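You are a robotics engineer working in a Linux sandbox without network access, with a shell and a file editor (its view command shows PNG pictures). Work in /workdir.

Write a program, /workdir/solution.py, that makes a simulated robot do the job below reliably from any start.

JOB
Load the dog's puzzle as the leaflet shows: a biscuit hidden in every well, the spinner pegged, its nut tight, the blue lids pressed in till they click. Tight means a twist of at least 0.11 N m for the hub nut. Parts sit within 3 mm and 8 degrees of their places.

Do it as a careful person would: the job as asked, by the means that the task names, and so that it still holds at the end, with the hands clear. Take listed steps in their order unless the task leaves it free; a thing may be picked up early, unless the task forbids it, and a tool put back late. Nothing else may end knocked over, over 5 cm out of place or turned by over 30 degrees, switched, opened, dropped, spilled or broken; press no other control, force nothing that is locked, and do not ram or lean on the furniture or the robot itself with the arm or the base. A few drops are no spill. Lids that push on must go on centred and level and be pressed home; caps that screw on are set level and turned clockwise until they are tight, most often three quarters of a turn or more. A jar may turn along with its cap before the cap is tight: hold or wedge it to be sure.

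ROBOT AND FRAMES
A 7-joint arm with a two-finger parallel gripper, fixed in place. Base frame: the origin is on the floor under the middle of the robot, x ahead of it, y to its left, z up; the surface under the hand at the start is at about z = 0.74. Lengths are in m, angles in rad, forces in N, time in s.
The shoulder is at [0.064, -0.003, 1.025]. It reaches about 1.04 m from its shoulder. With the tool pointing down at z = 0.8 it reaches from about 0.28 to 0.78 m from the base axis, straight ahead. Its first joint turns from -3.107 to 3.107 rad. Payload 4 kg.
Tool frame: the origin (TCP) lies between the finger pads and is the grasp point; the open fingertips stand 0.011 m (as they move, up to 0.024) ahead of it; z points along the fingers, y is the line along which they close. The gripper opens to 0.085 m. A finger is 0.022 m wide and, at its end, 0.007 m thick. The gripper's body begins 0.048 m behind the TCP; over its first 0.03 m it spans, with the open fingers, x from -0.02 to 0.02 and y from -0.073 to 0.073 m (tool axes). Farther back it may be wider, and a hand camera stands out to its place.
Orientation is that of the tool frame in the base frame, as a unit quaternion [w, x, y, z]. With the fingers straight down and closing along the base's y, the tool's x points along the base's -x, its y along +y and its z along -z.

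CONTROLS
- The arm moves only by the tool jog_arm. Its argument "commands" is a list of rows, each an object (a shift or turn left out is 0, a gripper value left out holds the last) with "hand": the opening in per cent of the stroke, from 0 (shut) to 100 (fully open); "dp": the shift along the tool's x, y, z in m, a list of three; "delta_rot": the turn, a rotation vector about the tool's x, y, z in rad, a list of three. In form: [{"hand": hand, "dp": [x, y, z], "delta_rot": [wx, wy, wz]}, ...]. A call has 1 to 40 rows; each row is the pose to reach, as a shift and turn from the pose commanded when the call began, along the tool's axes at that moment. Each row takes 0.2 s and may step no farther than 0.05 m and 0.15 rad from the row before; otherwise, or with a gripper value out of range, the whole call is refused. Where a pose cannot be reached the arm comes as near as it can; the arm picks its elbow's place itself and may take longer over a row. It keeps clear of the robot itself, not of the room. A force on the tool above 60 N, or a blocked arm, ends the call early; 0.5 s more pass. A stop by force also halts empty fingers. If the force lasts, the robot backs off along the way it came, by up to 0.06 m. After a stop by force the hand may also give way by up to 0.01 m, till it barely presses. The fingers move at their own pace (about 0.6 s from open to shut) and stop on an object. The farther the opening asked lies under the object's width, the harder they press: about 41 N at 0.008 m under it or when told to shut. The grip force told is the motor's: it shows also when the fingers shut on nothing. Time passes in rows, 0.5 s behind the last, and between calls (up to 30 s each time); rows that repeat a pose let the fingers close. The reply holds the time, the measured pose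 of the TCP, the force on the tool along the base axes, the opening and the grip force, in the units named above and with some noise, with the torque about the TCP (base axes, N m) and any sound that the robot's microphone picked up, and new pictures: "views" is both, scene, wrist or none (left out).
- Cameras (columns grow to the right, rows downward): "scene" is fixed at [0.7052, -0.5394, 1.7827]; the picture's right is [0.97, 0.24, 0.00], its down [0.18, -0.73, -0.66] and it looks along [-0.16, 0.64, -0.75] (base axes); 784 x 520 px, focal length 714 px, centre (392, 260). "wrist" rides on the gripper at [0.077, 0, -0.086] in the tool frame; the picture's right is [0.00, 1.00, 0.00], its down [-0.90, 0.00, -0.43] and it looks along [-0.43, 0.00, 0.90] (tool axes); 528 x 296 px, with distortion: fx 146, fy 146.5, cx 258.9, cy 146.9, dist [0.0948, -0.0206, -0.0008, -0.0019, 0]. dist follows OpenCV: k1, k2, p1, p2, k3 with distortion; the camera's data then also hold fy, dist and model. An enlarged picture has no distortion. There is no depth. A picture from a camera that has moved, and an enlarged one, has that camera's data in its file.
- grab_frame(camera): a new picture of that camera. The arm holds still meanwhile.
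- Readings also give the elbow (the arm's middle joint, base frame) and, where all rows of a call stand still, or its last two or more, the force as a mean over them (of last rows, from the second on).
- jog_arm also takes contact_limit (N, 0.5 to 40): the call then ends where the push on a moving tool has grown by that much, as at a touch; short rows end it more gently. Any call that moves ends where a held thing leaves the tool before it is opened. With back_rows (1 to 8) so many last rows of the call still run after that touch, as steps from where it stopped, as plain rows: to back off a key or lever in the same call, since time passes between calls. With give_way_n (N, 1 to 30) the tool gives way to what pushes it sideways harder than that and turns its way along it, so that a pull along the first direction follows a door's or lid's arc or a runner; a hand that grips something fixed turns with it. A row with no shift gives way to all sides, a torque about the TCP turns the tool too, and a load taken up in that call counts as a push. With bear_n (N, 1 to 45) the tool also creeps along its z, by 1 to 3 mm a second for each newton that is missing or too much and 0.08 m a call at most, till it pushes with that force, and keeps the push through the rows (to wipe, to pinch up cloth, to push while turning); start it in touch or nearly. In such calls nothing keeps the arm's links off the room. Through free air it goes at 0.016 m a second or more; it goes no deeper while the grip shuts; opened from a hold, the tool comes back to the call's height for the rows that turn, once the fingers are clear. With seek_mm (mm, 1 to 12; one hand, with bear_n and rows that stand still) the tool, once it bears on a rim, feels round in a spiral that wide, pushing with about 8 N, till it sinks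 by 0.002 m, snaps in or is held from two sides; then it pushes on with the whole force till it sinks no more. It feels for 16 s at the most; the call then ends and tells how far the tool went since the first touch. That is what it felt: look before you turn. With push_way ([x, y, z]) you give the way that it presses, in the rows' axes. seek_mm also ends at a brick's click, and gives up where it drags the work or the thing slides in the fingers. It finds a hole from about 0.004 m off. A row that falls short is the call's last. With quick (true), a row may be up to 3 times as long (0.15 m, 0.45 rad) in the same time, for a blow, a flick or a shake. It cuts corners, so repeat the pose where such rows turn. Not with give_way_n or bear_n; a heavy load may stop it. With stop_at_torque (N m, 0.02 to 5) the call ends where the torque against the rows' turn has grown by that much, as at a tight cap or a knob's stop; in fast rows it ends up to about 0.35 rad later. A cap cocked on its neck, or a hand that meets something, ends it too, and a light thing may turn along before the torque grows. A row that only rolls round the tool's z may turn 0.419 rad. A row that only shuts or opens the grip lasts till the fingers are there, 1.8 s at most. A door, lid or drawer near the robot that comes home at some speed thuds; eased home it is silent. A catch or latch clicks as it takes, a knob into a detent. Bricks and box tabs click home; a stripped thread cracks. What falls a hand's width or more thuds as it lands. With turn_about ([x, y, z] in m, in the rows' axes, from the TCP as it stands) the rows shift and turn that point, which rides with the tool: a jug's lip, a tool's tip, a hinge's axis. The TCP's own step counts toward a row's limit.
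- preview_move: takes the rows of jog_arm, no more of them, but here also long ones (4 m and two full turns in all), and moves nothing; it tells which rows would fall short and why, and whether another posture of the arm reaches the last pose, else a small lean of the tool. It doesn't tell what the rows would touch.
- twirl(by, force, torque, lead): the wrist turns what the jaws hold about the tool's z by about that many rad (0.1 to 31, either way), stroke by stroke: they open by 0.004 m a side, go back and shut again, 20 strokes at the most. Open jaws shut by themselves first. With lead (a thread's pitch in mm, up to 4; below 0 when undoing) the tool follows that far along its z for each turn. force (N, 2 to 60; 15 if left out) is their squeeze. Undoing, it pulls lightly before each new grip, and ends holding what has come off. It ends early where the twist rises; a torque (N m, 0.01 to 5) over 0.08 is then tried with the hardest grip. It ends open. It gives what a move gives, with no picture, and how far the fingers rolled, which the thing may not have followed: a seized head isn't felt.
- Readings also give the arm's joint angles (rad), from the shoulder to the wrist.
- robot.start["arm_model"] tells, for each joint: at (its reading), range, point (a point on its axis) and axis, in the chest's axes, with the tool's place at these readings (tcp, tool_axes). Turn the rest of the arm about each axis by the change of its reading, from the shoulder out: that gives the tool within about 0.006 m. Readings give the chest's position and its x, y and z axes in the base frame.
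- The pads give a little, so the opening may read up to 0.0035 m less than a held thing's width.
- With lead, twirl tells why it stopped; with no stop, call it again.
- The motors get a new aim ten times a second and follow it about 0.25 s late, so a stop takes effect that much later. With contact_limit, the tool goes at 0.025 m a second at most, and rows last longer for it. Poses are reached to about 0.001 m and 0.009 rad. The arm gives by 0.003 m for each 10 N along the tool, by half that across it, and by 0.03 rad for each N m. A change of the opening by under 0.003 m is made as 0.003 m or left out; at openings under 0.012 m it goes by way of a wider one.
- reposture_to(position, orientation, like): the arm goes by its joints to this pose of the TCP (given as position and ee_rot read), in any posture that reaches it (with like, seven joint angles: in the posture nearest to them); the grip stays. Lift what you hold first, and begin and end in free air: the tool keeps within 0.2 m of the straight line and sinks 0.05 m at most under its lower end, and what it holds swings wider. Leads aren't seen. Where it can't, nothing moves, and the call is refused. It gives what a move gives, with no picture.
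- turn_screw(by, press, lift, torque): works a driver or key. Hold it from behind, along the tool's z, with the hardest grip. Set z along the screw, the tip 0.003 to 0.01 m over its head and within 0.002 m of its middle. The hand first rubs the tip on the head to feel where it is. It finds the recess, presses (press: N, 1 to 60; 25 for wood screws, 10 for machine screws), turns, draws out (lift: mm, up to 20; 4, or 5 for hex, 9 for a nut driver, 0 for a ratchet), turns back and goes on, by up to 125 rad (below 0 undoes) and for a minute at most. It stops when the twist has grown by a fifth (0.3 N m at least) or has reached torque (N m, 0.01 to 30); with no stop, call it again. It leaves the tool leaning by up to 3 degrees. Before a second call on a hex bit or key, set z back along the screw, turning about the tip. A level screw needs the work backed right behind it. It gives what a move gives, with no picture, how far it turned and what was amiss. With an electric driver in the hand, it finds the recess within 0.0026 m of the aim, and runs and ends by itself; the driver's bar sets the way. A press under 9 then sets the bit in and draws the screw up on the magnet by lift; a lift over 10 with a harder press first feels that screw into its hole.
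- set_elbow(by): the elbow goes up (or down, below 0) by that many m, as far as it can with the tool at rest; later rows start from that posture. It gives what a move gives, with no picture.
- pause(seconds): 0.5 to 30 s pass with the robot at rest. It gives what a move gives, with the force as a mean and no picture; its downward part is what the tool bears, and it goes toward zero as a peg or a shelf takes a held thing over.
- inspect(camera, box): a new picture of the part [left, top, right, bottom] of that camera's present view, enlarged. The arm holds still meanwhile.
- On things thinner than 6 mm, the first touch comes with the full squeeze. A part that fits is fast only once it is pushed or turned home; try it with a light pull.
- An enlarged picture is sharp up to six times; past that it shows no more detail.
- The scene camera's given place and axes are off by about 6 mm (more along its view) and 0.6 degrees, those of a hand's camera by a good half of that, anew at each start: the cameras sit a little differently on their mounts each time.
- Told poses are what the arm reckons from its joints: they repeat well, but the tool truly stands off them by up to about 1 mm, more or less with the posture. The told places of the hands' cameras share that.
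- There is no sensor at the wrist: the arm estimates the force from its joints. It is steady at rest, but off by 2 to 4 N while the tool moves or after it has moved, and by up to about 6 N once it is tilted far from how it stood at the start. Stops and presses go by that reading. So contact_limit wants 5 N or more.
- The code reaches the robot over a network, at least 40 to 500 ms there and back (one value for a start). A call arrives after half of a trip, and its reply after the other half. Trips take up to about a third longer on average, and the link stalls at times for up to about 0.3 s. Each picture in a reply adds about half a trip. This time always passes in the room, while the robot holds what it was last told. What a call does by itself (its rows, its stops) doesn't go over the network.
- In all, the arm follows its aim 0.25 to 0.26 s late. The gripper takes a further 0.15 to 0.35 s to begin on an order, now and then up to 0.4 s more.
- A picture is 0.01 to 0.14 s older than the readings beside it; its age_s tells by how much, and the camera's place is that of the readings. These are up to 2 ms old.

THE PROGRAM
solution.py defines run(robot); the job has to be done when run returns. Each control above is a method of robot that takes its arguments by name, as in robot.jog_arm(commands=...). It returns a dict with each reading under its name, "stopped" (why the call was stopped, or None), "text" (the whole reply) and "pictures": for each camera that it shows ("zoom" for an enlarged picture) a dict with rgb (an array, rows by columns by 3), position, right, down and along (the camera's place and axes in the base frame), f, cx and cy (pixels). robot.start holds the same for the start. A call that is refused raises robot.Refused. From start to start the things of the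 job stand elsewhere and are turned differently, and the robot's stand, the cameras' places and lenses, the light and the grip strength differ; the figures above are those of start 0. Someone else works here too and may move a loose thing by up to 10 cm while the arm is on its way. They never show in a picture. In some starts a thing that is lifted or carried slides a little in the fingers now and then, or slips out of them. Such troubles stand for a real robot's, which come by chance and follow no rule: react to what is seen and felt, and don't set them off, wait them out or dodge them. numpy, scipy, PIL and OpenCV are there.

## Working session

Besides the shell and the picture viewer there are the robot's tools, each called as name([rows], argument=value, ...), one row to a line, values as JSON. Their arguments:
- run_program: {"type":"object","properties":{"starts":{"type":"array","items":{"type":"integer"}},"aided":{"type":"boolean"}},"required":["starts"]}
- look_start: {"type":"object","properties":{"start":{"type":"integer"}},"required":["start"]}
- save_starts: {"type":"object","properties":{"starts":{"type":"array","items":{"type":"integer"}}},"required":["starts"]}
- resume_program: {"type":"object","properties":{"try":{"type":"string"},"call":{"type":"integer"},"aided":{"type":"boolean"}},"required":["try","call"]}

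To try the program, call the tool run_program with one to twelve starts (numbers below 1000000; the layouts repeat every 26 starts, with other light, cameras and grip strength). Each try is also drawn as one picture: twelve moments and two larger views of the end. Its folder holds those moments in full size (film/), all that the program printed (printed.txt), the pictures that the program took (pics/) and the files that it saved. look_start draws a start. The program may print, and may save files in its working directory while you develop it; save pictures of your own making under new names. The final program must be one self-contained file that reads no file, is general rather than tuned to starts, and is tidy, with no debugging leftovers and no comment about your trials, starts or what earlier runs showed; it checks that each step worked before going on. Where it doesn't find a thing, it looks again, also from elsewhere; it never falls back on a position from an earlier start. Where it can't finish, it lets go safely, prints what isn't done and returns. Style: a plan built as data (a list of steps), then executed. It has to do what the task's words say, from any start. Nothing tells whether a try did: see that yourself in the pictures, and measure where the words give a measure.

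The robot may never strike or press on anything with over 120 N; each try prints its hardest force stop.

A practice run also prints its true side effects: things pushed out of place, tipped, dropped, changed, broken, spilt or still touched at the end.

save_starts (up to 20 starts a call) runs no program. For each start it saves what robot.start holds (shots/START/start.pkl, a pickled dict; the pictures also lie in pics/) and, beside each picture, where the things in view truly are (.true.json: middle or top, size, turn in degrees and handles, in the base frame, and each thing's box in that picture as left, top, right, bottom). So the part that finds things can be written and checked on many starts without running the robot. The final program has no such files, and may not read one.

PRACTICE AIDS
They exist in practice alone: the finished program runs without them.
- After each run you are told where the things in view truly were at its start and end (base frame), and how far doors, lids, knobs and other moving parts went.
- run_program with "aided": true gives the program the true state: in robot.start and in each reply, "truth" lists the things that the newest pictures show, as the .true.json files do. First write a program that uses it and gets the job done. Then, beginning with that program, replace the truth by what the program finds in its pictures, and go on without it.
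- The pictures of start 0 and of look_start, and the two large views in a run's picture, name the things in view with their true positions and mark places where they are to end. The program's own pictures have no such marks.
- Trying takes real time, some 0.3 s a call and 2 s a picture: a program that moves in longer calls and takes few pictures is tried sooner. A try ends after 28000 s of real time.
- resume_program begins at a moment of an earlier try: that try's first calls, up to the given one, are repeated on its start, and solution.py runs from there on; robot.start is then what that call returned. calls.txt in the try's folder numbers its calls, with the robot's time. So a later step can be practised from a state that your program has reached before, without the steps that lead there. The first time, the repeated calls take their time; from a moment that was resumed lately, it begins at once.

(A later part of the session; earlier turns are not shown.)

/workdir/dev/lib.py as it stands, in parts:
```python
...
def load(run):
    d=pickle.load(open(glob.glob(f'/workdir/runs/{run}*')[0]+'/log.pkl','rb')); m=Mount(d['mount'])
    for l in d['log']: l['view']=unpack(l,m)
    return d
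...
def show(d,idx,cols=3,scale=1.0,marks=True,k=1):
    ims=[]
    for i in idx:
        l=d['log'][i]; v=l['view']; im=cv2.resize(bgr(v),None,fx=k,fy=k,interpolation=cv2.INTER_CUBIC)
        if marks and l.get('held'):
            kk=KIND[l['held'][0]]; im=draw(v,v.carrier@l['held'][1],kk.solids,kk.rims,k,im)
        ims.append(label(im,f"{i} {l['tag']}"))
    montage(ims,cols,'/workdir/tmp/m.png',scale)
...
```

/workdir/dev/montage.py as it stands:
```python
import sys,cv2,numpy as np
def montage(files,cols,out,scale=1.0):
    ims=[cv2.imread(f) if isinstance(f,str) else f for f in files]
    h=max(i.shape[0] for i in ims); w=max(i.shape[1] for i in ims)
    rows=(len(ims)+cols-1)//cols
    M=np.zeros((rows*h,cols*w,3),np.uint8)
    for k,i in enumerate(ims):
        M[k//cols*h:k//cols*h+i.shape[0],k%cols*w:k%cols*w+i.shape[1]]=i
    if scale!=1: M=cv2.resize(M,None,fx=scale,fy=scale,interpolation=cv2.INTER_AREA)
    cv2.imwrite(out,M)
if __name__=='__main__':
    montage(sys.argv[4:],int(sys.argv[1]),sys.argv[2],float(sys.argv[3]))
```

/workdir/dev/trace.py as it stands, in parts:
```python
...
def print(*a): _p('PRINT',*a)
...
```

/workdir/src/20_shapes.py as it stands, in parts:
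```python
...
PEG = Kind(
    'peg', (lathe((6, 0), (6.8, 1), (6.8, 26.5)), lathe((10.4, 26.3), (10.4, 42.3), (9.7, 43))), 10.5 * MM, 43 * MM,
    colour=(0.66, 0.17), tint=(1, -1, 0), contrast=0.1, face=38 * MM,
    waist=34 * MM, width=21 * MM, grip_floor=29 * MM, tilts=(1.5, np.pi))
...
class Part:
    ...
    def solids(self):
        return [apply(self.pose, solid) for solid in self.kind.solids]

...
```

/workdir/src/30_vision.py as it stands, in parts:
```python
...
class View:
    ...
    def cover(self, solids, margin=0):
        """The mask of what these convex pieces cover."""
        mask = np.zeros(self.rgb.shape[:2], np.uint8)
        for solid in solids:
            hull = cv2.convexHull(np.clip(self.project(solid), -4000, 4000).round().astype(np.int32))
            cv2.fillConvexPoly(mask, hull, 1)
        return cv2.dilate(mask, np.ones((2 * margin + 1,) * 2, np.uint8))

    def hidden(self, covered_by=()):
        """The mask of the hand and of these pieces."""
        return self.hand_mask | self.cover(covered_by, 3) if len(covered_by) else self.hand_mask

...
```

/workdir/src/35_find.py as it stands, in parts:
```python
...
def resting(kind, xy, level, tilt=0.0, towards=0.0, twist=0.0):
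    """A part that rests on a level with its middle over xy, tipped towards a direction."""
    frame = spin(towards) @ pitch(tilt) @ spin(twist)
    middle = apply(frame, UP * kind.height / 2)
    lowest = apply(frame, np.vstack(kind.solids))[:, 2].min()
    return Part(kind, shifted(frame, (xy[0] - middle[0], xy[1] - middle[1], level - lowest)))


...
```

```bash
cd /workdir && sed -n 290,540p src/50_job*; cat src/60_run*; cat dev/trace.py dev/tr.sh dev/lib.py
```

```text
        if found.share > 0.55 and (norm(slide[:3, 3]) > 2 * MM or tilt_of(slide) > 0.06):
            self.held = found
            return False
        found = fit_held(held, view, 0.3 * MM, 0.003)
        if found.share > 0.7:
            self.held = found
        return True

    def set_down(self):
        """Stands the held part on the table, to be gripped anew."""
        room = self.room
        self.measure_held()
        tool = best_rest(room, self.held)
        if tool is None:
            raise Trouble(f'there is no room to put the {self.held.kind.name} down')
        self.travel(shifted(tool, UP * TRAVEL))
        self.lower(shifted(tool, -1 * MM * UP), 7 * MM)
        self.check_hold()
        part = self.held.moved(self.arm.tool)
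        room.loose.append(resting(part.kind, part.middle(), part.bottom()) if tilt_of(part.pose) < 0.5 else part)
        self.let_go()

    def let_go(self):
        """Takes the push off, opens the fingers and draws back."""
        arm, self.held = self.arm, None
        if self.grip_gap:
            if arm.force[2] > TOUCH:
                arm.move(shifted(arm.aim, UP * GIVE * (arm.force[2] - 4)), 3 * MM)
            arm.open_to(max(arm.gap, self.grip_gap + PLAY))
            self.grip_gap = 0.0
        self.rise()

    # Setting in

    def held_place(self):
        """Where the middle of the held part's underside is in the board's frame, in mm."""
        return (inv(self.room.board) @ self.arm.tool @ self.held.pose)[:3, 3] / MM

    def hover_over(self, seat):
        """Carries the held part over its seat, till board and part are as expected. Returns the pose that seats it."""
        room = self.room
        for _ in range(4):
            goal = room.board @ seat.pose(seat.let_go)
            cost, tool = best_seating(room, self.held, goal)
            if cost == np.inf:
                raise Trouble(f'the {seat.kind.name} can not be set in as it is held')
            self.travel(shifted(tool, room.rise(goal)))
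            seated = inv(room.board) @ tool @ self.held.pose
            if self.measure_held() and self.follow_board():
                return room.board @ shifted(seated, np.array([seat.run_in, 0, -seat.let_go]) * MM) @ inv(self.held.pose)
        raise Trouble(f'the {seat.kind.name} or the board keeps moving')

    def peck(self, seat, aside):
        """Brings the held part down on its seat's rim, steering by the readings. Returns the level that it gets to."""
        arm = self.arm
        for height in (2.6, 1.9, 1.3, 0.8):
            miss = self.room.board[:3, :3] @ (np.r_[seat.spot + aside, seat.entry + height] - self.held_place()) * MM
            arm.jog([shifted(arm.aim, miss if height > 2 else (*miss[:2], -0.6 * MM))])
        arm.jog(line(arm.aim, shifted(arm.aim, -4.5 * MM * UP), 1 * MM))
        self.check_hold()
        return self.held_place()[2]

    def feel_in(self, seat):
        """Pecks round the seat, farther and farther out, till the part dips clearly under the rim."""
        rim, levels = seat.entry - 1.2, {}
        for fresh in range(18):
            k = next((k for k, level in levels.items() if level < rim - DIP), fresh)
            levels[k] = self.peck(seat, seat.play * np.sqrt(k) * heading(2.4 * k)[:2] + (seat.run_in, 0))
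            if levels[k] < rim - DIP:
                return True
            rim = max(rim, levels[k])
            self.arm.jog([shifted(self.arm.aim, 6 * MM * UP)])
        return False

    def push_down(self, seat):
        """Bears lightly on the held part till it is down, with a wiggle wherever it sticks."""
        arm, level, sticks = self.arm, self.held_place()[2], 0
        while level > seat.let_go and sticks < 4:
            wiggle = [shifted(arm.aim, 1 * MM * heading(a)) for a in np.arange(9) * np.pi / 4] if sticks else []
            arm.bear(10, wiggle + [arm.aim] * 3)
            self.check_hold()
            level, before = self.held_place()[2], level
            sticks = sticks + 1 if level > before - 1 else 0

    def set_in(self, seat):
        """Lowers the held part into its seat. Returns whether it is in."""
        arm = self.arm
        tool = self.hover_over(seat)
        if seat.kind is BISCUIT:
            self.lower(shifted(tool, UP * (seat.let_go - 2) * MM), 6 * MM)
        elif arm.move(shifted(tool, UP * (seat.entry + 4) * MM), 3 * MM, contact_limit=2 * TOUCH) and self.feel_in(seat):
            self.push_down(seat)
        else:
            self.check_hold()
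            return False
        self.check_hold()
        x, _, level = self.held_place()
        if seat.run_in and level <= seat.let_go:
            arm.move(shifted(arm.aim, self.room.board[:3, 0] * (seat.spot[0] - x) * MM), 1 * MM)
        return level <= seat.let_go

    def bring(self, seat):
        """Fetches a part and sets it into the seat; it is gripped anew on the way where that has to be."""
        room = self.room
        for _ in range(4):
            goal = room.board @ seat.pose(seat.let_go)
            if self.held is None:
                self.pick(self.choose(seat.kind, goal), goal)
            if best_seating(room, self.held, goal)[0] < np.inf:
                break
            self.set_down()
        else:
            raise Trouble(f'no grip brings the {seat.kind.name} to its seat')
        for _ in range(2):
            if self.set_in(seat):
                room.seated[seat] = Part(seat.kind, seat.pose())
                return
            self.rise()
        raise Trouble(f'the {seat.kind.name} does not go in')

    # Checking

    def see_seated(self, seat, overhead=False):
        """The part in this seat as it looks from here, or else from above, in the board's frame."""
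        room, kind = self.room, seat.kind
        if overhead or kind is SPINNER:
            self.go_over((room.board @ seat.pose())[:3, 3])
            if not self.follow_board():
                self.go_over((room.board @ seat.pose())[:3, 3])
        home = Part(kind, room.board @ seat.pose())
        views = [self.arm.look(home.surroundings(0.02))]
        floor = room.board[2, 3] + (9.5 if kind is PEG else -0.5) * MM
        matcher = top_matcher if kind is BISCUIT else partial(part_matcher, floor=floor)
        levels = (seat.level, seat.let_go - 1) if kind in (NUT, LID) else (seat.level,)
        found = clearest(refit(turned, views, 2 * MM, 2 * MM, 0.02, matcher) for level in levels
                         for turned in turns_of(Part(kind, room.board @ seat.pose(level)), views))
        part = found.moved(inv(room.board))
        if (found.share > 0.55 and apart(part.pose, seat.pose()) < 2.8 * MM and part.upright()
                and seat.level - 3.5 < part.pose[2, 3] / MM < max(levels) + 3.5
                and has_colour(found, views, min(floor, apply(found.pose, kind.height * UP)[2]))):
            room.seated[seat] = part
            room.loose = [other for other in room.loose if not other.is_at(found)]
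            return part
        room.seated.pop(seat, None)
        return None if overhead or kind is SPINNER else self.see_seated(seat, True)

    def confirm(self, seat):
        if self.see_seated(seat) is None:
            self.lose(Part(seat.kind, self.room.board @ seat.pose(0)), 'is not in its seat')

    def found_in(self, seat):
        """Whether a part sits in the seat already: one that was put there, or one that has fallen in."""
        likely = seat in self.room.seated or seat.kind in self.strays
        return likely and self.held is None and self.see_seated(seat, True) is not None

    # The steps

    def place(self, seat):
        if not self.found_in(seat):
            self.bring(seat)
            self.let_go()
            self.confirm(seat)

    def regrip(self, seat, grip=None):
        """Grips a part that sits in its seat."""
        room = self.room
        part = room.seated[seat].moved(room.board)
        grip = best_grip(room, part, leans=LEANS[abs(LEANS) < part.kind.most_lean])[1] if grip is None else grip
        if grip is None:
            raise Trouble(f'the {part.kind.name} is out of reach')
        self.travel(shifted(grip, room.rise(part.pose)), part.kind.width + 2 * PLAY)
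        before = room.board
        if not self.follow_board():
            raise Trouble('the board has moved')
        self.close_on(part, room.board @ inv(before) @ grip)

    def line_up(self, seat):
        """Turns the spinner on its stud till its small hole lies over the board's."""
        arm, room = self.arm, self.room
        for _ in range(5):
            if seat not in room.seated:
                self.confirm(seat)
            turn = -yaw_of(room.seated[seat].pose)
            if abs(turn) < 0.025:
                return
            hub = room.board @ seat.pose()
            turns = [hub @ spin(share * turn) @ inv(hub) for share in np.linspace(0, 1, int(abs(turn) / 0.1) + 3)]
            grips = [grip_at(Part(SPINNER, hub), yaw, lean) for yaw in YAWS for lean in (0, 0.15)]
            costs = sum(room.costs([by @ grip for grip in grips], SPINNER.width + PLAY, room.rise(hub), Part(SPINNER, hub))
                        for by in turns)
            if costs.min() == np.inf:
                raise Trouble('the spinner is out of reach')
            self.regrip(seat, grips[costs.argmin()])
            hub = room.board @ seat.pose()
            arm.jog([hub @ spin(share * turn) @ inv(hub) @ arm.aim for share in np.r_[np.linspace(0, 1, len(turns)), 1, 1]])
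            self.let_go()
            self.confirm(seat)
        raise Trouble('the spinner does not line up')

    def fasten(self, seat, work):
        """Sets a part into its seat, or grips the one that sits there, and works it home."""
        clicks = self.arm.clicks
        if self.found_in(seat):
            self.regrip(seat)
        else:
            self.bring(seat)
        self.held = None
        if self.arm.clicks == clicks:
            work(self)
        self.let_go()
        part = self.see_seated(seat)
        self.room.seated[seat] = part or Part(seat.kind, seat.pose())
        if part and part.pose[2, 3] / MM > seat.level + 3:
            raise Trouble(f'the {seat.kind.name} stands too high')

    def screw_tight(self):
        for _ in range(5):
            self.arm.twirl(by=12, force=20, torque=NUT_TORQUE, lead=1.0)
            if 'torque asked for' in self.arm.text:
                return
            if 'nothing' in self.arm.text:
                break
        raise Trouble('the nut does not get tight')

    def press_home(self):
        arm, clicks = self.arm, self.arm.clicks
        for force in (15, 25, 35, 45, 45):
            arm.bear(force)
            if arm.clicks > clicks:
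                return
        arm.move(shifted(arm.aim, -UP * GIVE * (53 - arm.force[2])), 1 * MM)
        if arm.clicks == clicks:
            raise Trouble('the lid does not click')

    def recover(self):
        """After a mishap: frees the hand and takes it up."""
        if self.held:
            self.check_hold()
            self.rise()
            self.set_down()
        elif self.room:
            self.let_go()

    def stand_back(self):
        home = self.room.home
        self.travel(tool_pose(home, azimuth(home) + np.clip(self.arm.joints[6], -2.5, 2.5)))


# ----------------------------------------------------------------------------------------------------------- plan

@dataclass(frozen=True)
class Step:
    what: str
    action: object
    arguments: tuple = ()
    attempts: int = 8


def make_plan():
    """The leaflet's steps, in its order."""
    def biscuits(wells, level, where):
        return [Step(f'put a biscuit into {where} well {number}', Job.place, (Seat(BISCUIT, well, level, 0, 1),))
                for number, well in enumerate(wells, 1)]

    spinner = Seat(SPINNER, STUD, 0, 25.5, 2, play=0.28)
    return [
        Step('find the board', Job.find_board),
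        Step('measure the board', Job.calibrate),
        Step('find the wall, the leaflet and the jars', Job.map_obstacles),
        Step('look the table over', Job.survey),
        *biscuits(SPINNER_WELLS, -16, 'spinner'),
        Step('put the spinner on its stud', Job.place, (spinner,)),
        Step('line the spinner up', Job.line_up, (spinner,)),
        Step('peg the spinner', Job.place, (Seat(PEG, PEG_HOLE, -16.3, 9.5, -14.5),)),
        Step('screw the nut on tight', Job.fasten, (Seat(NUT, STUD, 25.5, 35, 33.8), Job.screw_tight)),
        *biscuits(TRACK_WELLS, -24, 'track'),
        *[Step(f'cover track well {number} with a slider', Job.place, (Seat(SLIDER, well, -8, 0, -6, run_in=run_in),))
          for number, (well, run_in) in enumerate(zip(TRACK_WELLS, (4, -4)), 1)],
        *biscuits(LID_WELLS, -24, 'lid'),
        *[Step(f'press blue lid {number} in', Job.fasten, (Seat(LID, well, -8, 0, -2.5), Job.press_home))
          for number, well in enumerate(LID_WELLS, 1)],
        Step('take the hand away', Job.stand_back),
    ]


def carry_out(job, step, refused):
    """Tries a step till it has worked; returns whether it has."""
    for _ in range(step.attempts):
        try:
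            step.action(job, *step.arguments)
            return True
        except (Trouble, refused) as trouble:
            print(f'{step.what}: {trouble}')
        with suppress(Trouble, refused):
            job.recover()
    return False


def run(robot):
    job, plan = Job(robot), make_plan()
    while plan and carry_out(job, plan[0], robot.Refused):
        plan.pop(0)
    print('Not done: ' + '; '.join(step.what for step in plan) if plan else 'The puzzle is loaded.')
import pickle as _pk, time as _t, sys as _sys, traceback as _tb
np.set_printoptions(precision=3,suppress=True,linewidth=200)
_LOG=[]; _J=[None]; _D=[0]; _T=[0.0]; _OUT=[]
def _p(*a): _OUT.append('  '*_D[0]+' '.join(str(x) for x in a))
def _mm(f): return f'{(f[:3,3]*1000).round(1)} {np.degrees(turn_of(f)).round(1)}'
def _show(x):
    if isinstance(x,Part): return f'<{x.kind.name} {_mm(x.pose)} {x.share:.2f}>'
    if isinstance(x,Seat): return f'{x.kind.name}@{x.spot}'
    if isinstance(x,Kind): return x.name
    if isinstance(x,np.ndarray) and x.shape==(4,4): return _mm(x)
    if isinstance(x,list): return f'[{len(x)}]'
    if isinstance(x,float): return f'{x:.4f}'
    return str(x)
def _wrap(name,quiet_in=False):
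    f=getattr(Job,name)
    def g(self,*a,**k):
        _J[0]=self; old=list(self.room.loose) if self.room else []
        if not quiet_in: _p(f'{name}',*[_show(x) for x in a],f't={_T[0]:.0f} call={_N[0]}')
        _D[0]+=1; n0=_N[0]
        try: r=f(self,*a,**k)
        finally: _D[0]-=1
        if name=='adopt': _p('adopt',_show(a[1]),_true(a[1]))
        elif name=='fit_board': _p('fit_board',None if r is None else _mm(inv(a[0])@r))
        elif name in('survey','search_near'):
            for q in self.room.loose:
                if q not in old: _p('   ',_show(q))
        elif name=='map_obstacles':
            _p('    slabs',[(_mm(s.foot),round(s.half_length,2),round(np.degrees(s.slope))) for s in self.room.slabs],'jars',np.array(self.room.jars))
        elif name=='calibrate': _p('board',_mm(self.room.board),'mount',_mm(inv(CAMERA_MOUNT)@self.arm.mount.frame))
        elif name=='pick' and self.held: _p('held',_mm(self.held.pose@pose(turn=(np.pi,0,0))),'gap',self.arm.gap,'lean',round(np.pi-tilt_of(self.arm.tool),2))
        elif name=='peck': _p('peck',a[1].round(2),_rel(),'F',self.arm.force)
        elif name=='measure_held': _p('measure_held ->',r,_mm(self.held.pose@pose(turn=(np.pi,0,0))),round(self.held.share,2),_true(self.held.moved(self.arm.tool)))
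        elif name=='see_seated': _p('see_seated ->',_show(r),_true(r.moved(self.room.board)) if r else '')
        elif name=='lower': _p('lower',r,'off',_mm(inv(a[0])@self.arm.tool),'part',_rel())
        elif r is not None and name!='hover_over': _p(name,'->',_show(r))
        return r
    setattr(Job,name,g)
def _rel():
    j=_J[0]
    return _mm(inv(j.room.board)@j.arm.tool@j.held.pose) if j and j.held else ''
_TR=[None]
_NM={'dog biscuit':'biscuit','spinner lid':'spinner','lock peg':'peg','square slider':'slider','hub nut':'nut','pop lid':'blue lid'}
def _true(part):
    if not _TR[0]: return ''
    ts=_TR[0]['things'] if isinstance(_TR[0],dict) else _TR[0]
    c=[t for t in ts if _NM.get(t['name'])==part.kind.name and 'centre' in t]
    if not c: return 'true: none'
    t=min(c,key=lambda t:norm(np.array(t['centre'])-part.middle()))
    return f"true-est {((np.array(t['centre'])-part.middle())*1000).round(1)} tilt {t.get('tilt')}"
_QUIET=('peck','push_down','adopt','fit_board','lower','measure_held','see_seated','choose','feel_in','found_in')
_SKIP=('travel','rise','covers','look_at_board','check_hold','held_place','follow_board','bring','confirm','let_go','hover_over','balls','go_over','note_loose','lose','examine','settle','close_on','found_in','push_down')
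for _n in [n for n,v in vars(Job).items() if callable(v) and not n.startswith('_') and n not in _SKIP]: _wrap(_n,_n in _QUIET)
_N=[0]
class _Spy:
    def __init__(s,r): s.r=r; s.start=r.start; s.Refused=r.Refused
    def __getattr__(s,name):
        f=getattr(s.r,name)
        def g(**k):
            _N[0]+=1
            try: r=f(**k)
            except s.Refused as e: _p('REFUSED',name,e); raise
            _T[0]=r.get('time_s',_T[0])
            if r.get('truth'): _TR[0]=r['truth']
            extra=[l for l in r['text'].split('\n') if l and not l.startswith(('time_s','position','ee_rot','force','mean force','torque','finger_gap','gripper_force','joint','elbow','chest'))]
            if name not in ('inspect','grab_frame') and (extra or 'bear_n' in k):
                j=_J[0]
                if j: c=j.arm.clicks; j.arm.note(r); j.arm.clicks=c
                _p('!',_N[0],name,{a:b for a,b in k.items() if a not in('commands','position','orientation','like','push_way')},'F',r['force'],'gap',r['finger_gap'],_rel(),' | '.join(extra).replace("the force on the tool changed by as much as was asked; the commanded pose now lies on the row's line, as far along as the tool got",'touch')[:400])
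            return r
        return g
_look=Arm.look
def _look2(self,*a,**k):
    v=_look(self,*a,**k); fr=_sys._getframe(1); tag=fr.f_code.co_name
    if tag=='look_at_board': tag=_sys._getframe(2).f_code.co_name
    tag={'survey':'tile','map_obstacles':'wide'}.get(tag,tag)
    j=_J[0]; v.number=len(_LOG)
    _LOG.append(dict(tag=tag,jpg=cv2.imencode('.png',v.rgb)[1],f=v.focal,c=v.centre,carrier=v.carrier,gap=self.gap,board=j.room.board,call=_N[0],
        held=(j.held.kind.name,j.held.pose) if j.held else None,seated=[(p.kind.name,p.pose) for p in j.room.seated.values()],truth=_TR[0],loose=[(p.kind.name,p.pose) for p in j.room.loose]))
    _p(f'#{v.number} {tag}') if tag not in('tile','wide','calibrate','fit_board') else None
    return v
Arm.look=_look2
_fp=fit_pose
def fit_pose(*a,**k):
    r=_fp(*a,**k); c=_sys._getframe(1).f_code.co_name
    if c in('calibrate','fit_board'): _p(f'#{len(_LOG)-1} shares',r[1])
    return r
_fs=find_slide
def find_slide(held,view):
    r=_fs(held,view); _p('slide',_mm(inv(held.pose)@r.pose),round(r.share,2)); return r
_ad=Job.adopt
def _ad2(self,part,found,views):
    try: return _ad(self,part,found,views)
    except Trouble: _p('rejected',_show(found),'colour',has_colour(found,views[-1:]),_true(found)); raise
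Job.adopt=_ad2
_print=print
def print(*a): _p('PRINT',*a)
_run=run
def run(robot):
    t0=_t.time()
    try: _run(_Spy(robot))
    except Exception: _p('CRASH',_tb.format_exc())
    j=_J[0]
    _pk.dump(dict(log=_LOG,mount=j.arm.mount.frame,board=j.room.board if j.room else None),open('log.pkl','wb'))
    open('trace.txt','w').write('\n'.join(_OUT)+f'\nreal {_t.time()-t0:.0f}\n')
    _print('\n'.join(l.strip()[:150] for l in _OUT if 'PRINT' in l or 'CRASH' in l)[-200:])
#!/bin/bash
# short trace of a run
grep -v -E '^ *#[0-9]+ |adopt|choose|^ *pick |measure_held -> True|lower True|fit_board \[|^ *set_in|^ *slide |feel_in -> True|^    <|bear_n.: 10' /workdir/runs/$1*/trace.txt | cut -c1-${2:-200}
import pickle,json,time,glob,sys,os
exec(''.join(open(p).read() for p in sorted(glob.glob('/workdir/src/*.py'))))
sys.path.insert(0,'/workdir/dev')
from montage import montage
np.set_printoptions(precision=4,suppress=True,linewidth=220)
SURVEYS={int(p.split('start')[-1]):p for p in sorted(glob.glob('/workdir/runs/009_*')+glob.glob('/workdir/runs/010_*'))}
def unpack(l,mount):
    return View(dict(rgb=cv2.imdecode(l['jpg'],1),f=l['f'],cx=l['c'][0],cy=l['c'][1]),mount,l['carrier'],[apply(l['carrier'],s) for s in hand_solids(l['gap'])])
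def survey(i):
    d=pickle.load(open(SURVEYS[i]+'/log.pkl','rb')); m=Mount(d['mount'])
    V={}
    for l in d['log']: V.setdefault(l['tag'],[]).append(unpack(l,m))
    return d['board'],V
def truth(i): return json.load(open(f'/workdir/shots/{i}/pics/000_scene.true.json'))['things']
def bgr(v): return np.ascontiguousarray(v.rgb[...,::-1])
NAMES={'dog biscuit':BISCUIT,'spinner lid':SPINNER,'lock peg':PEG,'square slider':SLIDER,'hub nut':NUT,'pop lid':LID}
def true_parts(i):
    out=[]
    for line_ in open(SURVEYS[i]+'/printed.txt'): pass
    return [(NAMES[t['name']],t) for t in truth(i) if t['name'] in NAMES]
def load(run):
    d=pickle.load(open(glob.glob(f'/workdir/runs/{run}*')[0]+'/log.pkl','rb')); m=Mount(d['mount'])
    for l in d['log']: l['view']=unpack(l,m)
    return d
def draw(v,frame,solids,rims=None,k=2,im=None):
    im=cv2.resize(bgr(v),None,fx=k,fy=k,interpolation=cv2.INTER_CUBIC) if im is None else im
    px=outline_samples(v,frame,solids)[1] if solids else np.zeros((0,2))
    if rims is not None and len(rims): px=np.vstack([px,rim_samples(v,frame,np.vstack(rims))[1]])
    for u in px.clip(-1e4,1e4): cv2.circle(im,tuple(int(round(x*16)) for x in (u+0.5)*k-0.5),14,(255,0,255),-1,cv2.LINE_AA,4)
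    return im
def label(im,t):
    im=im.copy(); cv2.putText(im,str(t),(4,16),0,0.5,(0,0,0),3); cv2.putText(im,str(t),(4,16),0,0.5,(0,255,255),1); return im
KIND={k.name:k for k in KINDS}
def show(d,idx,cols=3,scale=1.0,marks=True,k=1):
    ims=[]
    for i in idx:
        l=d['log'][i]; v=l['view']; im=cv2.resize(bgr(v),None,fx=k,fy=k,interpolation=cv2.INTER_CUBIC)
        if marks and l.get('held'):
            kk=KIND[l['held'][0]]; im=draw(v,v.carrier@l['held'][1],kk.solids,kk.rims,k,im)
        ims.append(label(im,f"{i} {l['tag']}"))
    montage(ims,cols,'/workdir/tmp/m.png',scale)
def crop(v,part,text='',size=400,k=4,margin=0.008,edges=True,matcher=None):
    kind=part.kind; frame=part.pose
    im=draw(v,frame,kind.solids,kind.rims,k)
    if edges:
        e=(matcher or part_matcher)(v,kind)(frame,1*MM); px=v.project(apply(frame,e.points))-e.misses(frame)[:,None]*e.across
        for u in px: cv2.circle(im,tuple(int(round(x*16)) for x in (u+0.5)*k-0.5),16,(0,255,0),-1,cv2.LINE_AA,4)
    c=(v.project(part.middle())*k); h=int(v.scale(part.middle())*(max(kind.radius,kind.height/2)+margin)*k)
    im=cv2.getRectSubPix(im,(2*h,2*h),(float(c[0]),float(c[1])))
    return label(cv2.resize(im,(size,size),interpolation=cv2.INTER_AREA),text)
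```

```bash
cd /workdir && grep -n -E "nut|PRINT" runs/016_start5/trace.txt | cut -c1-220 | head -70
```

```text
16:    <nut [776.7  69.6 739.9] [ 0.   0.  29.8] 0.86>
42:PRINT put a biscuit into spinner well 1: the biscuit has slipped out of the fingers
112:PRINT peg the spinner: the peg is not where it was seen
128:PRINT peg the spinner: what looked like a peg is none
132:PRINT peg the spinner: no peg is to be seen
159:fasten nut@(-72, 0) <function _wrap.<locals>.g at 0x7fbd5ee0b560> t=477 call=237
160:  choose -> <nut [776.7  69.6 739.9] [ 0.   0.  29.8] 0.86>
161:  pick <nut [776.7  69.6 739.9] [ 0.   0.  29.8] 0.86> [466.7 388.1 807.7] [ -0.   -0.  -51.4] t=477 call=237
163:    adopt <nut [778.1  70.7 740.4] [ 0.  -0.  32.4] 0.97> true-est [-0.1  0.3 -0.9] tilt 0
165:    adopt <nut [778.1  70.4 740.1] [ 0.  -0.  32.1] 0.89> true-est [-0.1  0.6 -0.6] tilt 0
174:  choose -> <nut [352.6 233.1 739.7] [0. 0. 0.] 1.00>
175:  pick <nut [352.6 233.1 739.7] [0. 0. 0.] 1.00> [466.7 388.1 807.7] [ -0.   -0.  -51.4] t=531 call=258
177:    adopt <nut [353.7 233.2 740.4] [-0.  -0.  49.4] 0.87> true-est [ 0.3  0.8 -0.9] tilt 0
179:    adopt <nut [353.6 233.2 740.2] [ 0.  -0.  50.4] 0.87> true-est [ 0.4  0.8 -0.7] tilt 0
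183:  set_in nut@(-72, 0) t=556 call=271
194:PRINT screw the nut on tight: the nut does not get tight
196:fasten nut@(-72, 0) <function _wrap.<locals>.g at 0x7fbd5ee0b560> t=596 call=284
202:        <nut [311.2 303.9 738.4] [-0.  -0.  13.7] 0.86>
203:  choose -> <nut [311.2 303.9 738.4] [-0.  -0.  13.7] 0.86>
204:  pick <nut [311.2 303.9 738.4] [-0.  -0.  13.7] 0.86> [466.6 388.1 807.7] [ -0.   -0.  -51.4] t=623 call=307
206:    adopt <nut [311.9 305.5 739.1] [-0.   0.  15.7] 0.86> true-est [-0.9 -0.5  0.4] tilt 180
208:    rejected <nut [312.1 305.8 740. ] [ 0.   0.  15.8] 0.64> colour True true-est [-1.1 -0.8 -0.5] tilt 180
209:PRINT screw the nut on tight: the nut is not where it was seen
211:fasten nut@(-72, 0) <function _wrap.<locals>.g at 0x7fbd5ee0b560> t=645 call=316
212:    search_near <nut [311.9 305.5 739.1] [-0.   0.  15.7] 0.86> t=645 call=316
217:        <nut [310.8 304.6 740.5] [ 0.   0.  18.2] 1.00>
218:        <nut [512.  259.1 797.6] [ 121.8   11.1 -121.7] 0.82>
219:        <nut [541.7 222.  774. ] [ 0.  -0.   4.7] 0.75>
220:        <nut [469.8 288.2 787.4] [-12.8  89.   12.7] 0.69>
221:        <nut [544.7 333.3 769.3] [ 1.5 36.  38. ] 0.67>
222:  choose -> <nut [310.8 304.6 740.5] [ 0.   0.  18.2] 1.00>
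223:  pick <nut [310.8 304.6 740.5] [ 0.   0.  18.2] 1.00> [466.6 388.1 807.7] [ -0.   -0.  -51.4] t=665 call=324
225:    adopt <nut [311.4 305.2 739.2] [ 0.  0. 16.] 0.84> true-est [-0.4 -0.2  0.3] tilt 180
227:    rejected <nut [311.8 305.6 740. ] [-0.   0.  15.5] 0.52> colour True true-est [-0.8 -0.6 -0.5] tilt 180
228:PRINT screw the nut on tight: the nut is not where it was seen
230:fasten nut@(-72, 0) <function _wrap.<locals>.g at 0x7fbd5ee0b560> t=694 call=331
231:    search_near <nut [311.4 305.2 739.2] [ 0.  0. 16.] 0.84> t=694 call=331
236:        <nut [310.8 304.5 740.5] [ 0.   0.  18.3] 0.96>
237:        <nut [584.  277.5 773.9] [-0.   0.  17.2] 0.45>
238:  choose -> <nut [310.8 304.5 740.5] [ 0.   0.  18.3] 0.96>
239:  pick <nut [310.8 304.5 740.5] [ 0.   0.  18.3] 0.96> [466.6 387.6 807.7] [ -0.   -0.  -51.4] t=713 call=339
241:    adopt <nut [311.8 305.3 739.1] [ 0.   0.  15.8] 0.87> true-est [-0.8 -0.3  0.4] tilt 180
243:    rejected <nut [312.2 305.6 740. ] [-0.   0.  15.8] 0.60> colour True true-est [-1.2 -0.6 -0.5] tilt 180
244:PRINT screw the nut on tight: the nut is not where it was seen
246:fasten nut@(-72, 0) <function _wrap.<locals>.g at 0x7fbd5ee0b560> t=741 call=346
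247:    search_near <nut [311.8 305.3 739.1] [ 0.   0.  15.8] 0.87> t=741 call=346
252:        <nut [310.9 304.7 740.5] [ 0.   0.  17.6] 0.96>
253:  choose -> <nut [310.9 304.7 740.5] [ 0.   0.  17.6] 0.96>
254:  pick <nut [310.9 304.7 740.5] [ 0.   0.  17.6] 0.96> [466.6 387.4 807.7] [ -0.   -0.  -51.4] t=761 call=354
256:    adopt <nut [311.7 305.2 739.2] [-0.   0.  15.9] 0.90> true-est [-0.7 -0.2  0.3] tilt 180
258:    rejected <nut [312.  305.7 740.1] [-0.   0.  15.8] 0.51> colour True true-est [-1.  -0.7 -0.6] tilt 180
259:PRINT screw the nut on tight: the nut is not where it was seen
261:fasten nut@(-72, 0) <function _wrap.<locals>.g at 0x7fbd5ee0b560> t=791 call=361
262:    search_near <nut [311.7 305.2 739.2] [-0.   0.  15.9] 0.90> t=791 call=361
267:        <nut [311.  304.7 740.5] [ 0.   0.  18.9] 1.00>
268:  choose -> <nut [311.  304.7 740.5] [ 0.   0.  18.9] 1.00>
269:  pick <nut [311.  304.7 740.5] [ 0.   0.  18.9] 1.00> [466.6 387.8 807.7] [ -0.   -0.  -51.4] t=810 call=369
271:    adopt <nut [311.5 305.6 739.4] [ 0.   0.  15.4] 0.83> true-est [-0.5 -0.6  0.1] tilt 180
273:    rejected <nut [311.9 305.8 740.1] [ 0.   0.  15.7] 0.59> colour True true-est [-0.9 -0.8 -0.6] tilt 180
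274:PRINT screw the nut on tight: the nut is not where it was seen
276:fasten nut@(-72, 0) <function _wrap.<locals>.g at 0x7fbd5ee0b560> t=840 call=376
277:    search_near <nut [311.5 305.6 739.4] [ 0.   0.  15.4] 0.83> t=840 call=376
282:        <nut [310.8 304.6 740.5] [ 0.   0.  18.5] 0.97>
283:  choose -> <nut [310.8 304.6 740.5] [ 0.   0.  18.5] 0.97>
284:  pick <nut [310.8 304.6 740.5] [ 0.   0.  18.5] 0.97> [466.6 387.4 807.7] [ -0.   -0.  -51.4] t=859 call=384
286:    adopt <nut [312.  305.2 739.3] [ 0.   0.  15.3] 0.90> true-est [-1.  -0.2  0.2] tilt 180
288:    rejected <nut [312.1 305.4 740.1] [ 0.   0.  16.2] 0.60> colour True true-est [-1.1 -0.4 -0.6] tilt 180
289:PRINT screw the nut on tight: the nut is not where it was seen
291:fasten nut@(-72, 0) <function _wrap.<locals>.g at 0x7fbd5ee0b560> t=891 call=393
292:    search_near <nut [312.  305.2 739.3] [ 0.   0.  15.3] 0.90> t=891 call=393
```

```bash
cd /workdir && grep -n "" runs/016_start10/trace.txt | sed -n '/place spinner/,$p' | cut -c1-200 | head -90
```

```text
63:place spinner@(-72, 0) t=171 call=90
64:  choose -> <spinner [782.9 165.3 740.9] [ 0.  -0.  -7.1] 0.79>
65:  pick <spinner [782.9 165.3 740.9] [ 0.  -0.  -7.1] 0.79> [451.8 321.2 777.1] [  0.    0.  -42.9] t=171 call=90
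66:    #33 examine
67:    adopt <spinner [782.8 165.  741.1] [-0.   0.  -6.8] 0.91> true-est [ 0.2 -1.  -1.6] tilt 0
68:    #34 pick
69:    adopt <spinner [782.8 165.  741.3] [-0.   0.  -6.9] 0.87> true-est [ 0.2 -1.  -1.8] tilt 0
70:    lower True off [-0.3 -0.3 -0.1] [-0.  0.  0.] part 
71:    #35 pick
72:  held [-4.3 -0.2 37.3] [-1.8 -8.5 22.9] gap 0.0276 lean 0.15
73:  set_in spinner@(-72, 0) t=194 call=101
74:      #36 measure_held
75:      slide [ 0.1 -0.2 -0. ] [-0.2  0.7 -0.2] 0.99
76:    measure_held -> True [-4.3  0.  37.3] [-1.8 -8.6 23.3] 0.98 true-est [-0.2  0.  -1.5] tilt 0
77:      #37 shares [0.977]
78:    fit_board [-0.1  0.1 -0. ] [ 0.  0. -0.]
79:      peck [0. 0.] [-72.1   0.5  25.7] [ 0.2 -0.1 -0.2] F [-0.1 -0.8  6.1]
80:      peck [-0.21  0.19] [-72.5   0.4  25.6] [ 0.3 -0.2 -0.2] F [-0.9 -1.2  8.8]
81:      peck [ 0.03 -0.39] [-71.4  -0.5  22.3] [ 0.3 -0.  -0.2] F [ 1.4 -0.4  0.7]
82:    feel_in -> True
83:    ! 124 jog_arm {'bear_n': 10} F [2.0, -1.0, -0.1] gap 0.0276 [-71.6  -0.2  14.6] [ 0.2 -0.1 -0.2] 
84:    ! 125 jog_arm {'bear_n': 10} F [2.1, -0.9, 0.3] gap 0.0276 [-71.4  -0.4   4.5] [ 0.2 -0.1 -0.2] 
85:    ! 126 jog_arm {'bear_n': 10} F [-0.8, -3.7, 10.2] gap 0.0276 [-71.3   0.3  -0.3] [ 0.2 -0.1 -0.2] 
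86:  set_in -> True
87:      #38 shares [0.952]
88:    fit_board [-0.3 -0.1 -0. ] [ 0.  0. -0.]
89:    #39 see_seated
90:  see_seated -> None 
91:PRINT put the spinner on its stud: the spinner is not in its seat
92:recover t=236 call=133
93:place spinner@(-72, 0) t=236 call=133
94:    search_near <spinner [451.5 321.5 775.1] [  0.    0.  -42.9] 1.00> t=236 call=133
95:      #40 search_near
96:      #41 search_near
97:        #42 shares [0.849]
98:      fit_board [-0.5  0.3 -0. ] [ 0.  0. -0.]
99:    survey [1] t=255 call=141
100:PRINT put the spinner on its stud: no spinner is to be seen
101:recover t=283 call=159
102:place spinner@(-72, 0) t=283 call=159
103:    survey [1] t=283 call=159
104:PRINT put the spinner on its stud: no spinner is to be seen
105:recover t=312 call=177
106:place spinner@(-72, 0) t=312 call=177
107:    survey [1] t=312 call=177
108:PRINT put the spinner on its stud: no spinner is to be seen
109:recover t=335 call=195
110:place spinner@(-72, 0) t=335 call=195
111:    survey [1] t=335 call=195
112:PRINT put the spinner on its stud: no spinner is to be seen
113:recover t=371 call=213
114:place spinner@(-72, 0) t=371 call=213
115:    survey [1] t=371 call=213
116:PRINT put the spinner on its stud: no spinner is to be seen
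117:recover t=401 call=231
118:place spinner@(-72, 0) t=401 call=231
119:    survey [1] t=401 call=231
120:PRINT put the spinner on its stud: no spinner is to be seen
121:recover t=423 call=249
122:place spinner@(-72, 0) t=423 call=249
123:    survey [1] t=423 call=249
124:PRINT put the spinner on its stud: no spinner is to be seen
125:recover t=460 call=267
126:PRINT Not done: put the spinner on its stud; line the spinner up; peg the spinner; screw the nut on tight; put a biscuit into track well 1; put a biscuit into track well 2; cover track well 1 with
127:real 389
```

```bash
cd /workdir && sed -n '20,62p;105,210p' runs/016_start5/trace.txt | cut -c1-260
```

```text
    <biscuit [390.5 616.7 740.2] [-0. -0.  0.] 0.74>
    <biscuit [444.7 648.7 740.1] [-0.  0. -0.] 0.73>
    <biscuit [236.8 382.1 746.3] [ 0. -0.  0.] 0.66>
    <biscuit [168.9 365.3 740.4] [ 0. -0. -0.] 0.59>
place biscuit@(-107, 0) t=87 call=48
  choose -> <biscuit [351.5 232.6 739.6] [-0. -0. -0.] 0.87>
  pick <biscuit [351.5 232.6 739.6] [-0. -0. -0.] 0.87> [445.1 415.7 774.9] [  0.    0.  -51.4] t=87 call=48
    #21 examine
    adopt <biscuit [352.  233.  741.1] [ 0.  0. -0.] 0.88> true-est [-0.   0.  -1.6] tilt 0
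    #22 pick
    adopt <biscuit [351.9 232.8 740.1] [ 0. -0. -0.] 0.90> true-est [ 0.1  0.2 -0.6] tilt 0
    lower True off [ 0.6 -0.2  0.1] [0.2 0.1 0. ] part 
    #23 pick
  held [-0.4  0.2 27.4] [-0.1  0.  40. ] gap 0.023 lean 0.0
  set_in biscuit@(-107, 0) t=118 call=59
      #24 measure_held
      slide [0.  0.1 0. ] [-0.  0.  0.] 0.99
    measure_held -> True [-0.4  0.2 27.4] [-0.1  0.  40. ] 0.99 true-est [-0.  -0.1 -0.1] tilt 0
      #25 shares [0.925]
    fit_board [0.1 0.  0. ] [0. 0. 0.]
      ! 65 jog_arm {'contact_limit': 7} F [3.0, 0.1, -0.7] gap 0.0189 [-107.3    0.5   -0.8] [ 0.1  0.5 99.8] stopped in row 9: the held thing left the tool; the commanded pose is now the measured one
    lower False off [ 0.6  0.4 -0.2] [0.4 0.1 0.2] part [-107.3    0.5   -0.8] [ 0.1  0.5 99.8]
PRINT put a biscuit into spinner well 1: the biscuit has slipped out of the fingers
recover t=130 call=65
place biscuit@(-107, 0) t=135 call=67
      #26 shares [0.959]
    fit_board [-0.2  0.  -0. ] [-0. -0.  0.]
    #27 see_seated
  see_seated -> <biscuit [-106.6    0.7  -16.4] [-0.  0.  0.] 1.00> true-est [ 0.2 -0.  -1. ] tilt 0
place biscuit@(-37, 0) t=138 call=71
      #28 shares [0.988]
    fit_board [ 0.2 -0.2  0. ] [-0. -0. -0.]
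    #29 see_seated
  see_seated -> None 
    search_near <biscuit [445.3 416.2 773.1] [ 0.2  0.4 48.4] 0.99> t=144 call=75
      #30 search_near
      #31 search_near
        #32 shares [0.977]
      fit_board [-0.3 -0.1  0. ] [-0. -0. -0.]
  choose -> <biscuit [236.8 382.1 746.3] [ 0. -0.  0.] 0.66>
  pick <biscuit [236.8 382.1 746.3] [ 0. -0.  0.] 0.66> [488.7 360.9 774.9] [ -0.   -0.  -51.4] t=163 call=83
    #33 examine
    adopt <biscuit [236.8 381.9 746.5] [0. 0. 0.] 0.78> true-est [ 0.2  0.1 -1. ] tilt 0
  see_seated -> <spinner [-71.9  -0.4   0.4] [ 0.5 -0.6 -0.5] 0.98> true-est [0.6 0.3 0.2] tilt 0
line_up spinner@(-72, 0) t=309 call=153
place peg@(-72, -38) t=309 call=153
  choose -> <peg [ 613.5 -123.3  740.7] [-0.  0. -0.] 0.98>
  pick <peg [ 613.5 -123.3  740.7] [-0.  0. -0.] 0.98> [437.1 364.3 759.4] [ -0.   -0.  -51.4] t=309 call=153
    #46 examine
    rejected <peg [ 614.5 -123.3  741.1] [-0. -0.  0.] 0.99> colour False true-est [ 0.5  0.3 -1.6] tilt 0
PRINT peg the spinner: the peg is not where it was seen
recover t=316 call=156
place peg@(-72, -38) t=316 call=156
    search_near <peg [ 613.5 -123.3  740.7] [-0.  0. -0.] 0.98> t=316 call=156
      #47 search_near
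      #48 search_near
        #49 shares [0.]
      fit_board None
      #50 follow_board
        #51 shares [1.]
      fit_board [ 0.3 -0.6 -0. ] [-0.  0. -0.]
        <peg [ 753.9 -192.5  740.1] [-0.  0. -0.] 0.42>
  choose -> <peg [ 753.9 -192.5  740.1] [-0.  0. -0.] 0.42>
  pick <peg [ 753.9 -192.5  740.1] [-0.  0. -0.] 0.42> [437.1 364.3 759.4] [ -0.   -0.  -51.4] t=341 call=168
    #52 examine
    rejected <peg [ 771.  -199.2  740.2] [-0.  0.  0.] 0.22> colour True true-est [-156.1   76.2   -0.7] tilt 0
PRINT peg the spinner: what looked like a peg is none
recover t=354 call=172
place peg@(-72, -38) t=354 call=172
    survey [1] t=354 call=172
PRINT peg the spinner: no peg is to be seen
recover t=390 call=191
place peg@(-72, -38) t=390 call=191
    survey [1] t=390 call=191
        <peg [ 614.2 -123.3  740.3] [ 0.  0. -0.] 1.00>
  choose -> <peg [ 614.2 -123.3  740.3] [ 0.  0. -0.] 1.00>
  pick <peg [ 614.2 -123.3  740.3] [ 0.  0. -0.] 1.00> [436.8 364.5 759.4] [ -0.    0.  -51.4] t=421 call=209
    #77 examine
    adopt <peg [ 614.6 -123.2  741. ] [-0. -0.  0.] 0.96> true-est [ 0.4  0.2 -1.5] tilt 0
    #78 pick
    adopt <peg [ 614.5 -123.1  740.3] [-0.1 -0.   0. ] 0.97> true-est [ 0.5  0.1 -0.8] tilt 0
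    lower True off [ 0.2 -0.  -0.1] [ 0.3 -0.1 -0.2] part 
    #79 pick
  held [-0.3  0.4 53.5] [ -0.2   0.1 -19.8] gap 0.0208 lean 0.01
  set_in peg@(-72, -38) t=453 call=222
      #80 measure_held
      slide [-0.1  0.2 -0.3] [-0. -0. -0.] 1.0
    measure_held -> True [-0.3  0.3 53.6] [ -0.2   0.1 -19.8] 1.0 true-est [ 0.6  0.5 -0.7] tilt 0
      #81 shares [0.957]
    fit_board [0.1 0.1 0. ] [-0. -0.  0.]
      peck [0. 0.] [-71.4 -37.7   6. ] [  0.    0.2 119.8] F [0.8 2.4 0.5]
    feel_in -> True
    ! 233 jog_arm {'bear_n': 10} F [2.2, -0.6, -1.3] gap 0.0208 [-71.6 -37.6  -6.1] [  0.    0.2 119.8] 
    ! 234 jog_arm {'bear_n': 10} F [3.3, 4.0, -0.3] gap 0.0208 [-71.5 -37.4 -15.7] [ -0.   -0.1 119.8] 
  set_in -> True
    #82 see_seated
  see_seated -> <peg [-71.7 -37.1 -15.4] [ 0.1 -0.  -0. ] 1.00> true-est [ 0.1  0.3 -1. ] tilt 0
fasten nut@(-72, 0) <function _wrap.<locals>.g at 0x7fbd5ee0b560> t=477 call=237
  choose -> <nut [776.7  69.6 739.9] [ 0.   0.  29.8] 0.86>
  pick <nut [776.7  69.6 739.9] [ 0.   0.  29.8] 0.86> [466.7 388.1 807.7] [ -0.   -0.  -51.4] t=477 call=237
    #83 examine
    adopt <nut [778.1  70.7 740.4] [ 0.  -0.  32.4] 0.97> true-est [-0.1  0.3 -0.9] tilt 0
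    #84 pick
    adopt <nut [778.1  70.4 740.1] [ 0.  -0.  32.1] 0.89> true-est [-0.1  0.6 -0.6] tilt 0
    lower True off [0.6 0.5 0.3] [-0.2 -0.2  0.1] part 
    #85 pick
  held [ 6.8  0.2 30.1] [14.7 13.3 97. ] gap 0.0294 lean 0.3
  set_down t=506 call=250
      #86 measure_held
      slide [-0.1  0.2 -0. ] [1.1 0.2 0.2] 1.0
    measure_held -> True [ 6.6  0.1 30.4] [14.8 13.3 96.5] 1.0 true-est [-1.3  0.3  0.6] tilt 0
    lower True off [ 0.5  0.  -0.8] [-0.2  0.1 -0.2] part [ -22.  -185.8  -34.1] [  0.5  -0.3 -15.7]
  choose -> <nut [352.6 233.1 739.7] [0. 0. 0.] 1.00>
  pick <nut [352.6 233.1 739.7] [0. 0. 0.] 1.00> [466.7 388.1 807.7] [ -0.   -0.  -51.4] t=531 call=258
    #87 examine
    adopt <nut [353.7 233.2 740.4] [-0.  -0.  49.4] 0.87> true-est [ 0.3  0.8 -0.9] tilt 0
    #88 pick
    adopt <nut [353.6 233.2 740.2] [ 0.  -0.  50.4] 0.87> true-est [ 0.4  0.8 -0.7] tilt 0
    lower True off [-0.3 -0.2  0.2] [-0.1 -0.1 -0.1] part 
    #89 pick
  held [ 0.3  0.1 28.6] [  0.1   0.2 -10.3] gap 0.0291 lean 0.0
  set_in nut@(-72, 0) t=556 call=271
      #90 measure_held
      slide [ 0.3 -0.1  0.3] [-0.3 -1.5  0.7] 0.77
    measure_held -> True [ 0.3  0.1 28.6] [  0.2   0.2 -11.2] 0.71 true-est [-0.2  0.  -0. ] tilt 0
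      #91 shares [0.928]
    fit_board [0.1 0.  0. ] [-0. -0. -0.]
      peck [0. 0.] [-72.3  -0.1  30.4] [ -0.    0.  110.2] F [ 2.8 -0.1  1.5]
    feel_in -> True
  set_in -> True
  screw_tight t=570 call=281
    ! 282 twirl {'by': 12, 'force': 20, 'torque': 0.18, 'lead': 1.0} F [2.7, 2.5, -0.5] gap 0.0  fingers rolled: 3.491 | strokes: 2 | stopped: the grip shut on nothing
PRINT screw the nut on tight: the nut does not get tight
recover t=592 call=282
fasten nut@(-72, 0) <function _wrap.<locals>.g at 0x7fbd5ee0b560> t=596 call=284
      #92 shares [0.974]
    fit_board [-0.1 -0.1 -0. ] [-0.  0.  0.]
    #93 see_seated
  see_seated -> None 
    survey [1] t=600 call=288
        <nut [311.2 303.9 738.4] [-0.  -0.  13.7] 0.86>
  choose -> <nut [311.2 303.9 738.4] [-0.  -0.  13.7] 0.86>
  pick <nut [311.2 303.9 738.4] [-0.  -0.  13.7] 0.86> [466.6 388.1 807.7] [ -0.   -0.  -51.4] t=623 call=307
    #106 examine
    adopt <nut [311.9 305.5 739.1] [-0.   0.  15.7] 0.86> true-est [-0.9 -0.5  0.4] tilt 180
    #107 pick
    rejected <nut [312.1 305.8 740. ] [ 0.   0.  15.8] 0.64> colour True true-est [-1.1 -0.8 -0.5] tilt 180
PRINT screw the nut on tight: the nut is not where it was seen
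recover t=642 call=315
```

```bash
cd /workdir && ls runs/016_start5 runs/016_start5/film | head -40; sed -n '270,286p' runs/016_start5/calls.txt | cut -c1-260; cat runs/016_start5/printed.txt | cut -c1-300 | head -60
```

```text
runs/016_start5:
calls.txt
film
film.png
log.pkl
pics
printed.txt
solution.py
trace.txt

runs/016_start5/film:
00_0s.png
01_33s.png
02_60s.png
03_102s.png
04_152s.png
05_201s.png
06_285s.png
07_364s.png
08_516s.png
09_738s.png
10_825s.png
11_939s.png
270 551.8 s inspect
271 555.5 s jog_arm
272 558.3 s reposture_to
273 559.7 s pause
274 560.1 s inspect
275 560.9 s inspect
276 563.5 s jog_arm
277 564.6 s jog_arm
278 565.7 s jog_arm
279 566.8 s jog_arm
280 567.9 s jog_arm
281 569.7 s jog_arm
282 592.4 s twirl
283 594.5 s jog_arm
284 596.4 s jog_arm
285 598.5 s reposture_to
286 599.9 s pause
he nut on tight: the nut is not where it was seen
PRINT Not done: screw the nut on tight; put a biscuit into track well 1; put a biscuit into track well 2; cover track well 1 with a slider; cover trac
```

```bash
cd /workdir/dev && python - <<'E'
exec(open('lib.py').read())
d=load('016_start5')
show(d,[46,89,90,91,92,93,106,107,77],3,1.0,marks=False)
for i in (46,77,78):
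    l=d['log'][i]; v=l['view']
    p=resting(PEG,(0.6145,-0.1232),0.7403)
    logs=v.log[v.cover(p.solids())>v.hidden()]
    print(i,np.median(-np.diff(logs),axis=0),np.median(np.exp(logs)-25,axis=0),PEG.colour)
E
```

```text
46 [0.963  0.1595] [122.8437  30.786   21.7667] (0.66, 0.17)
77 [0.9577 0.1596] [127.7724  32.709   23.3838] (0.66, 0.17)
78 [0.8395 0.1266] [109.194   32.3188  25.6292] (0.66, 0.17)
```

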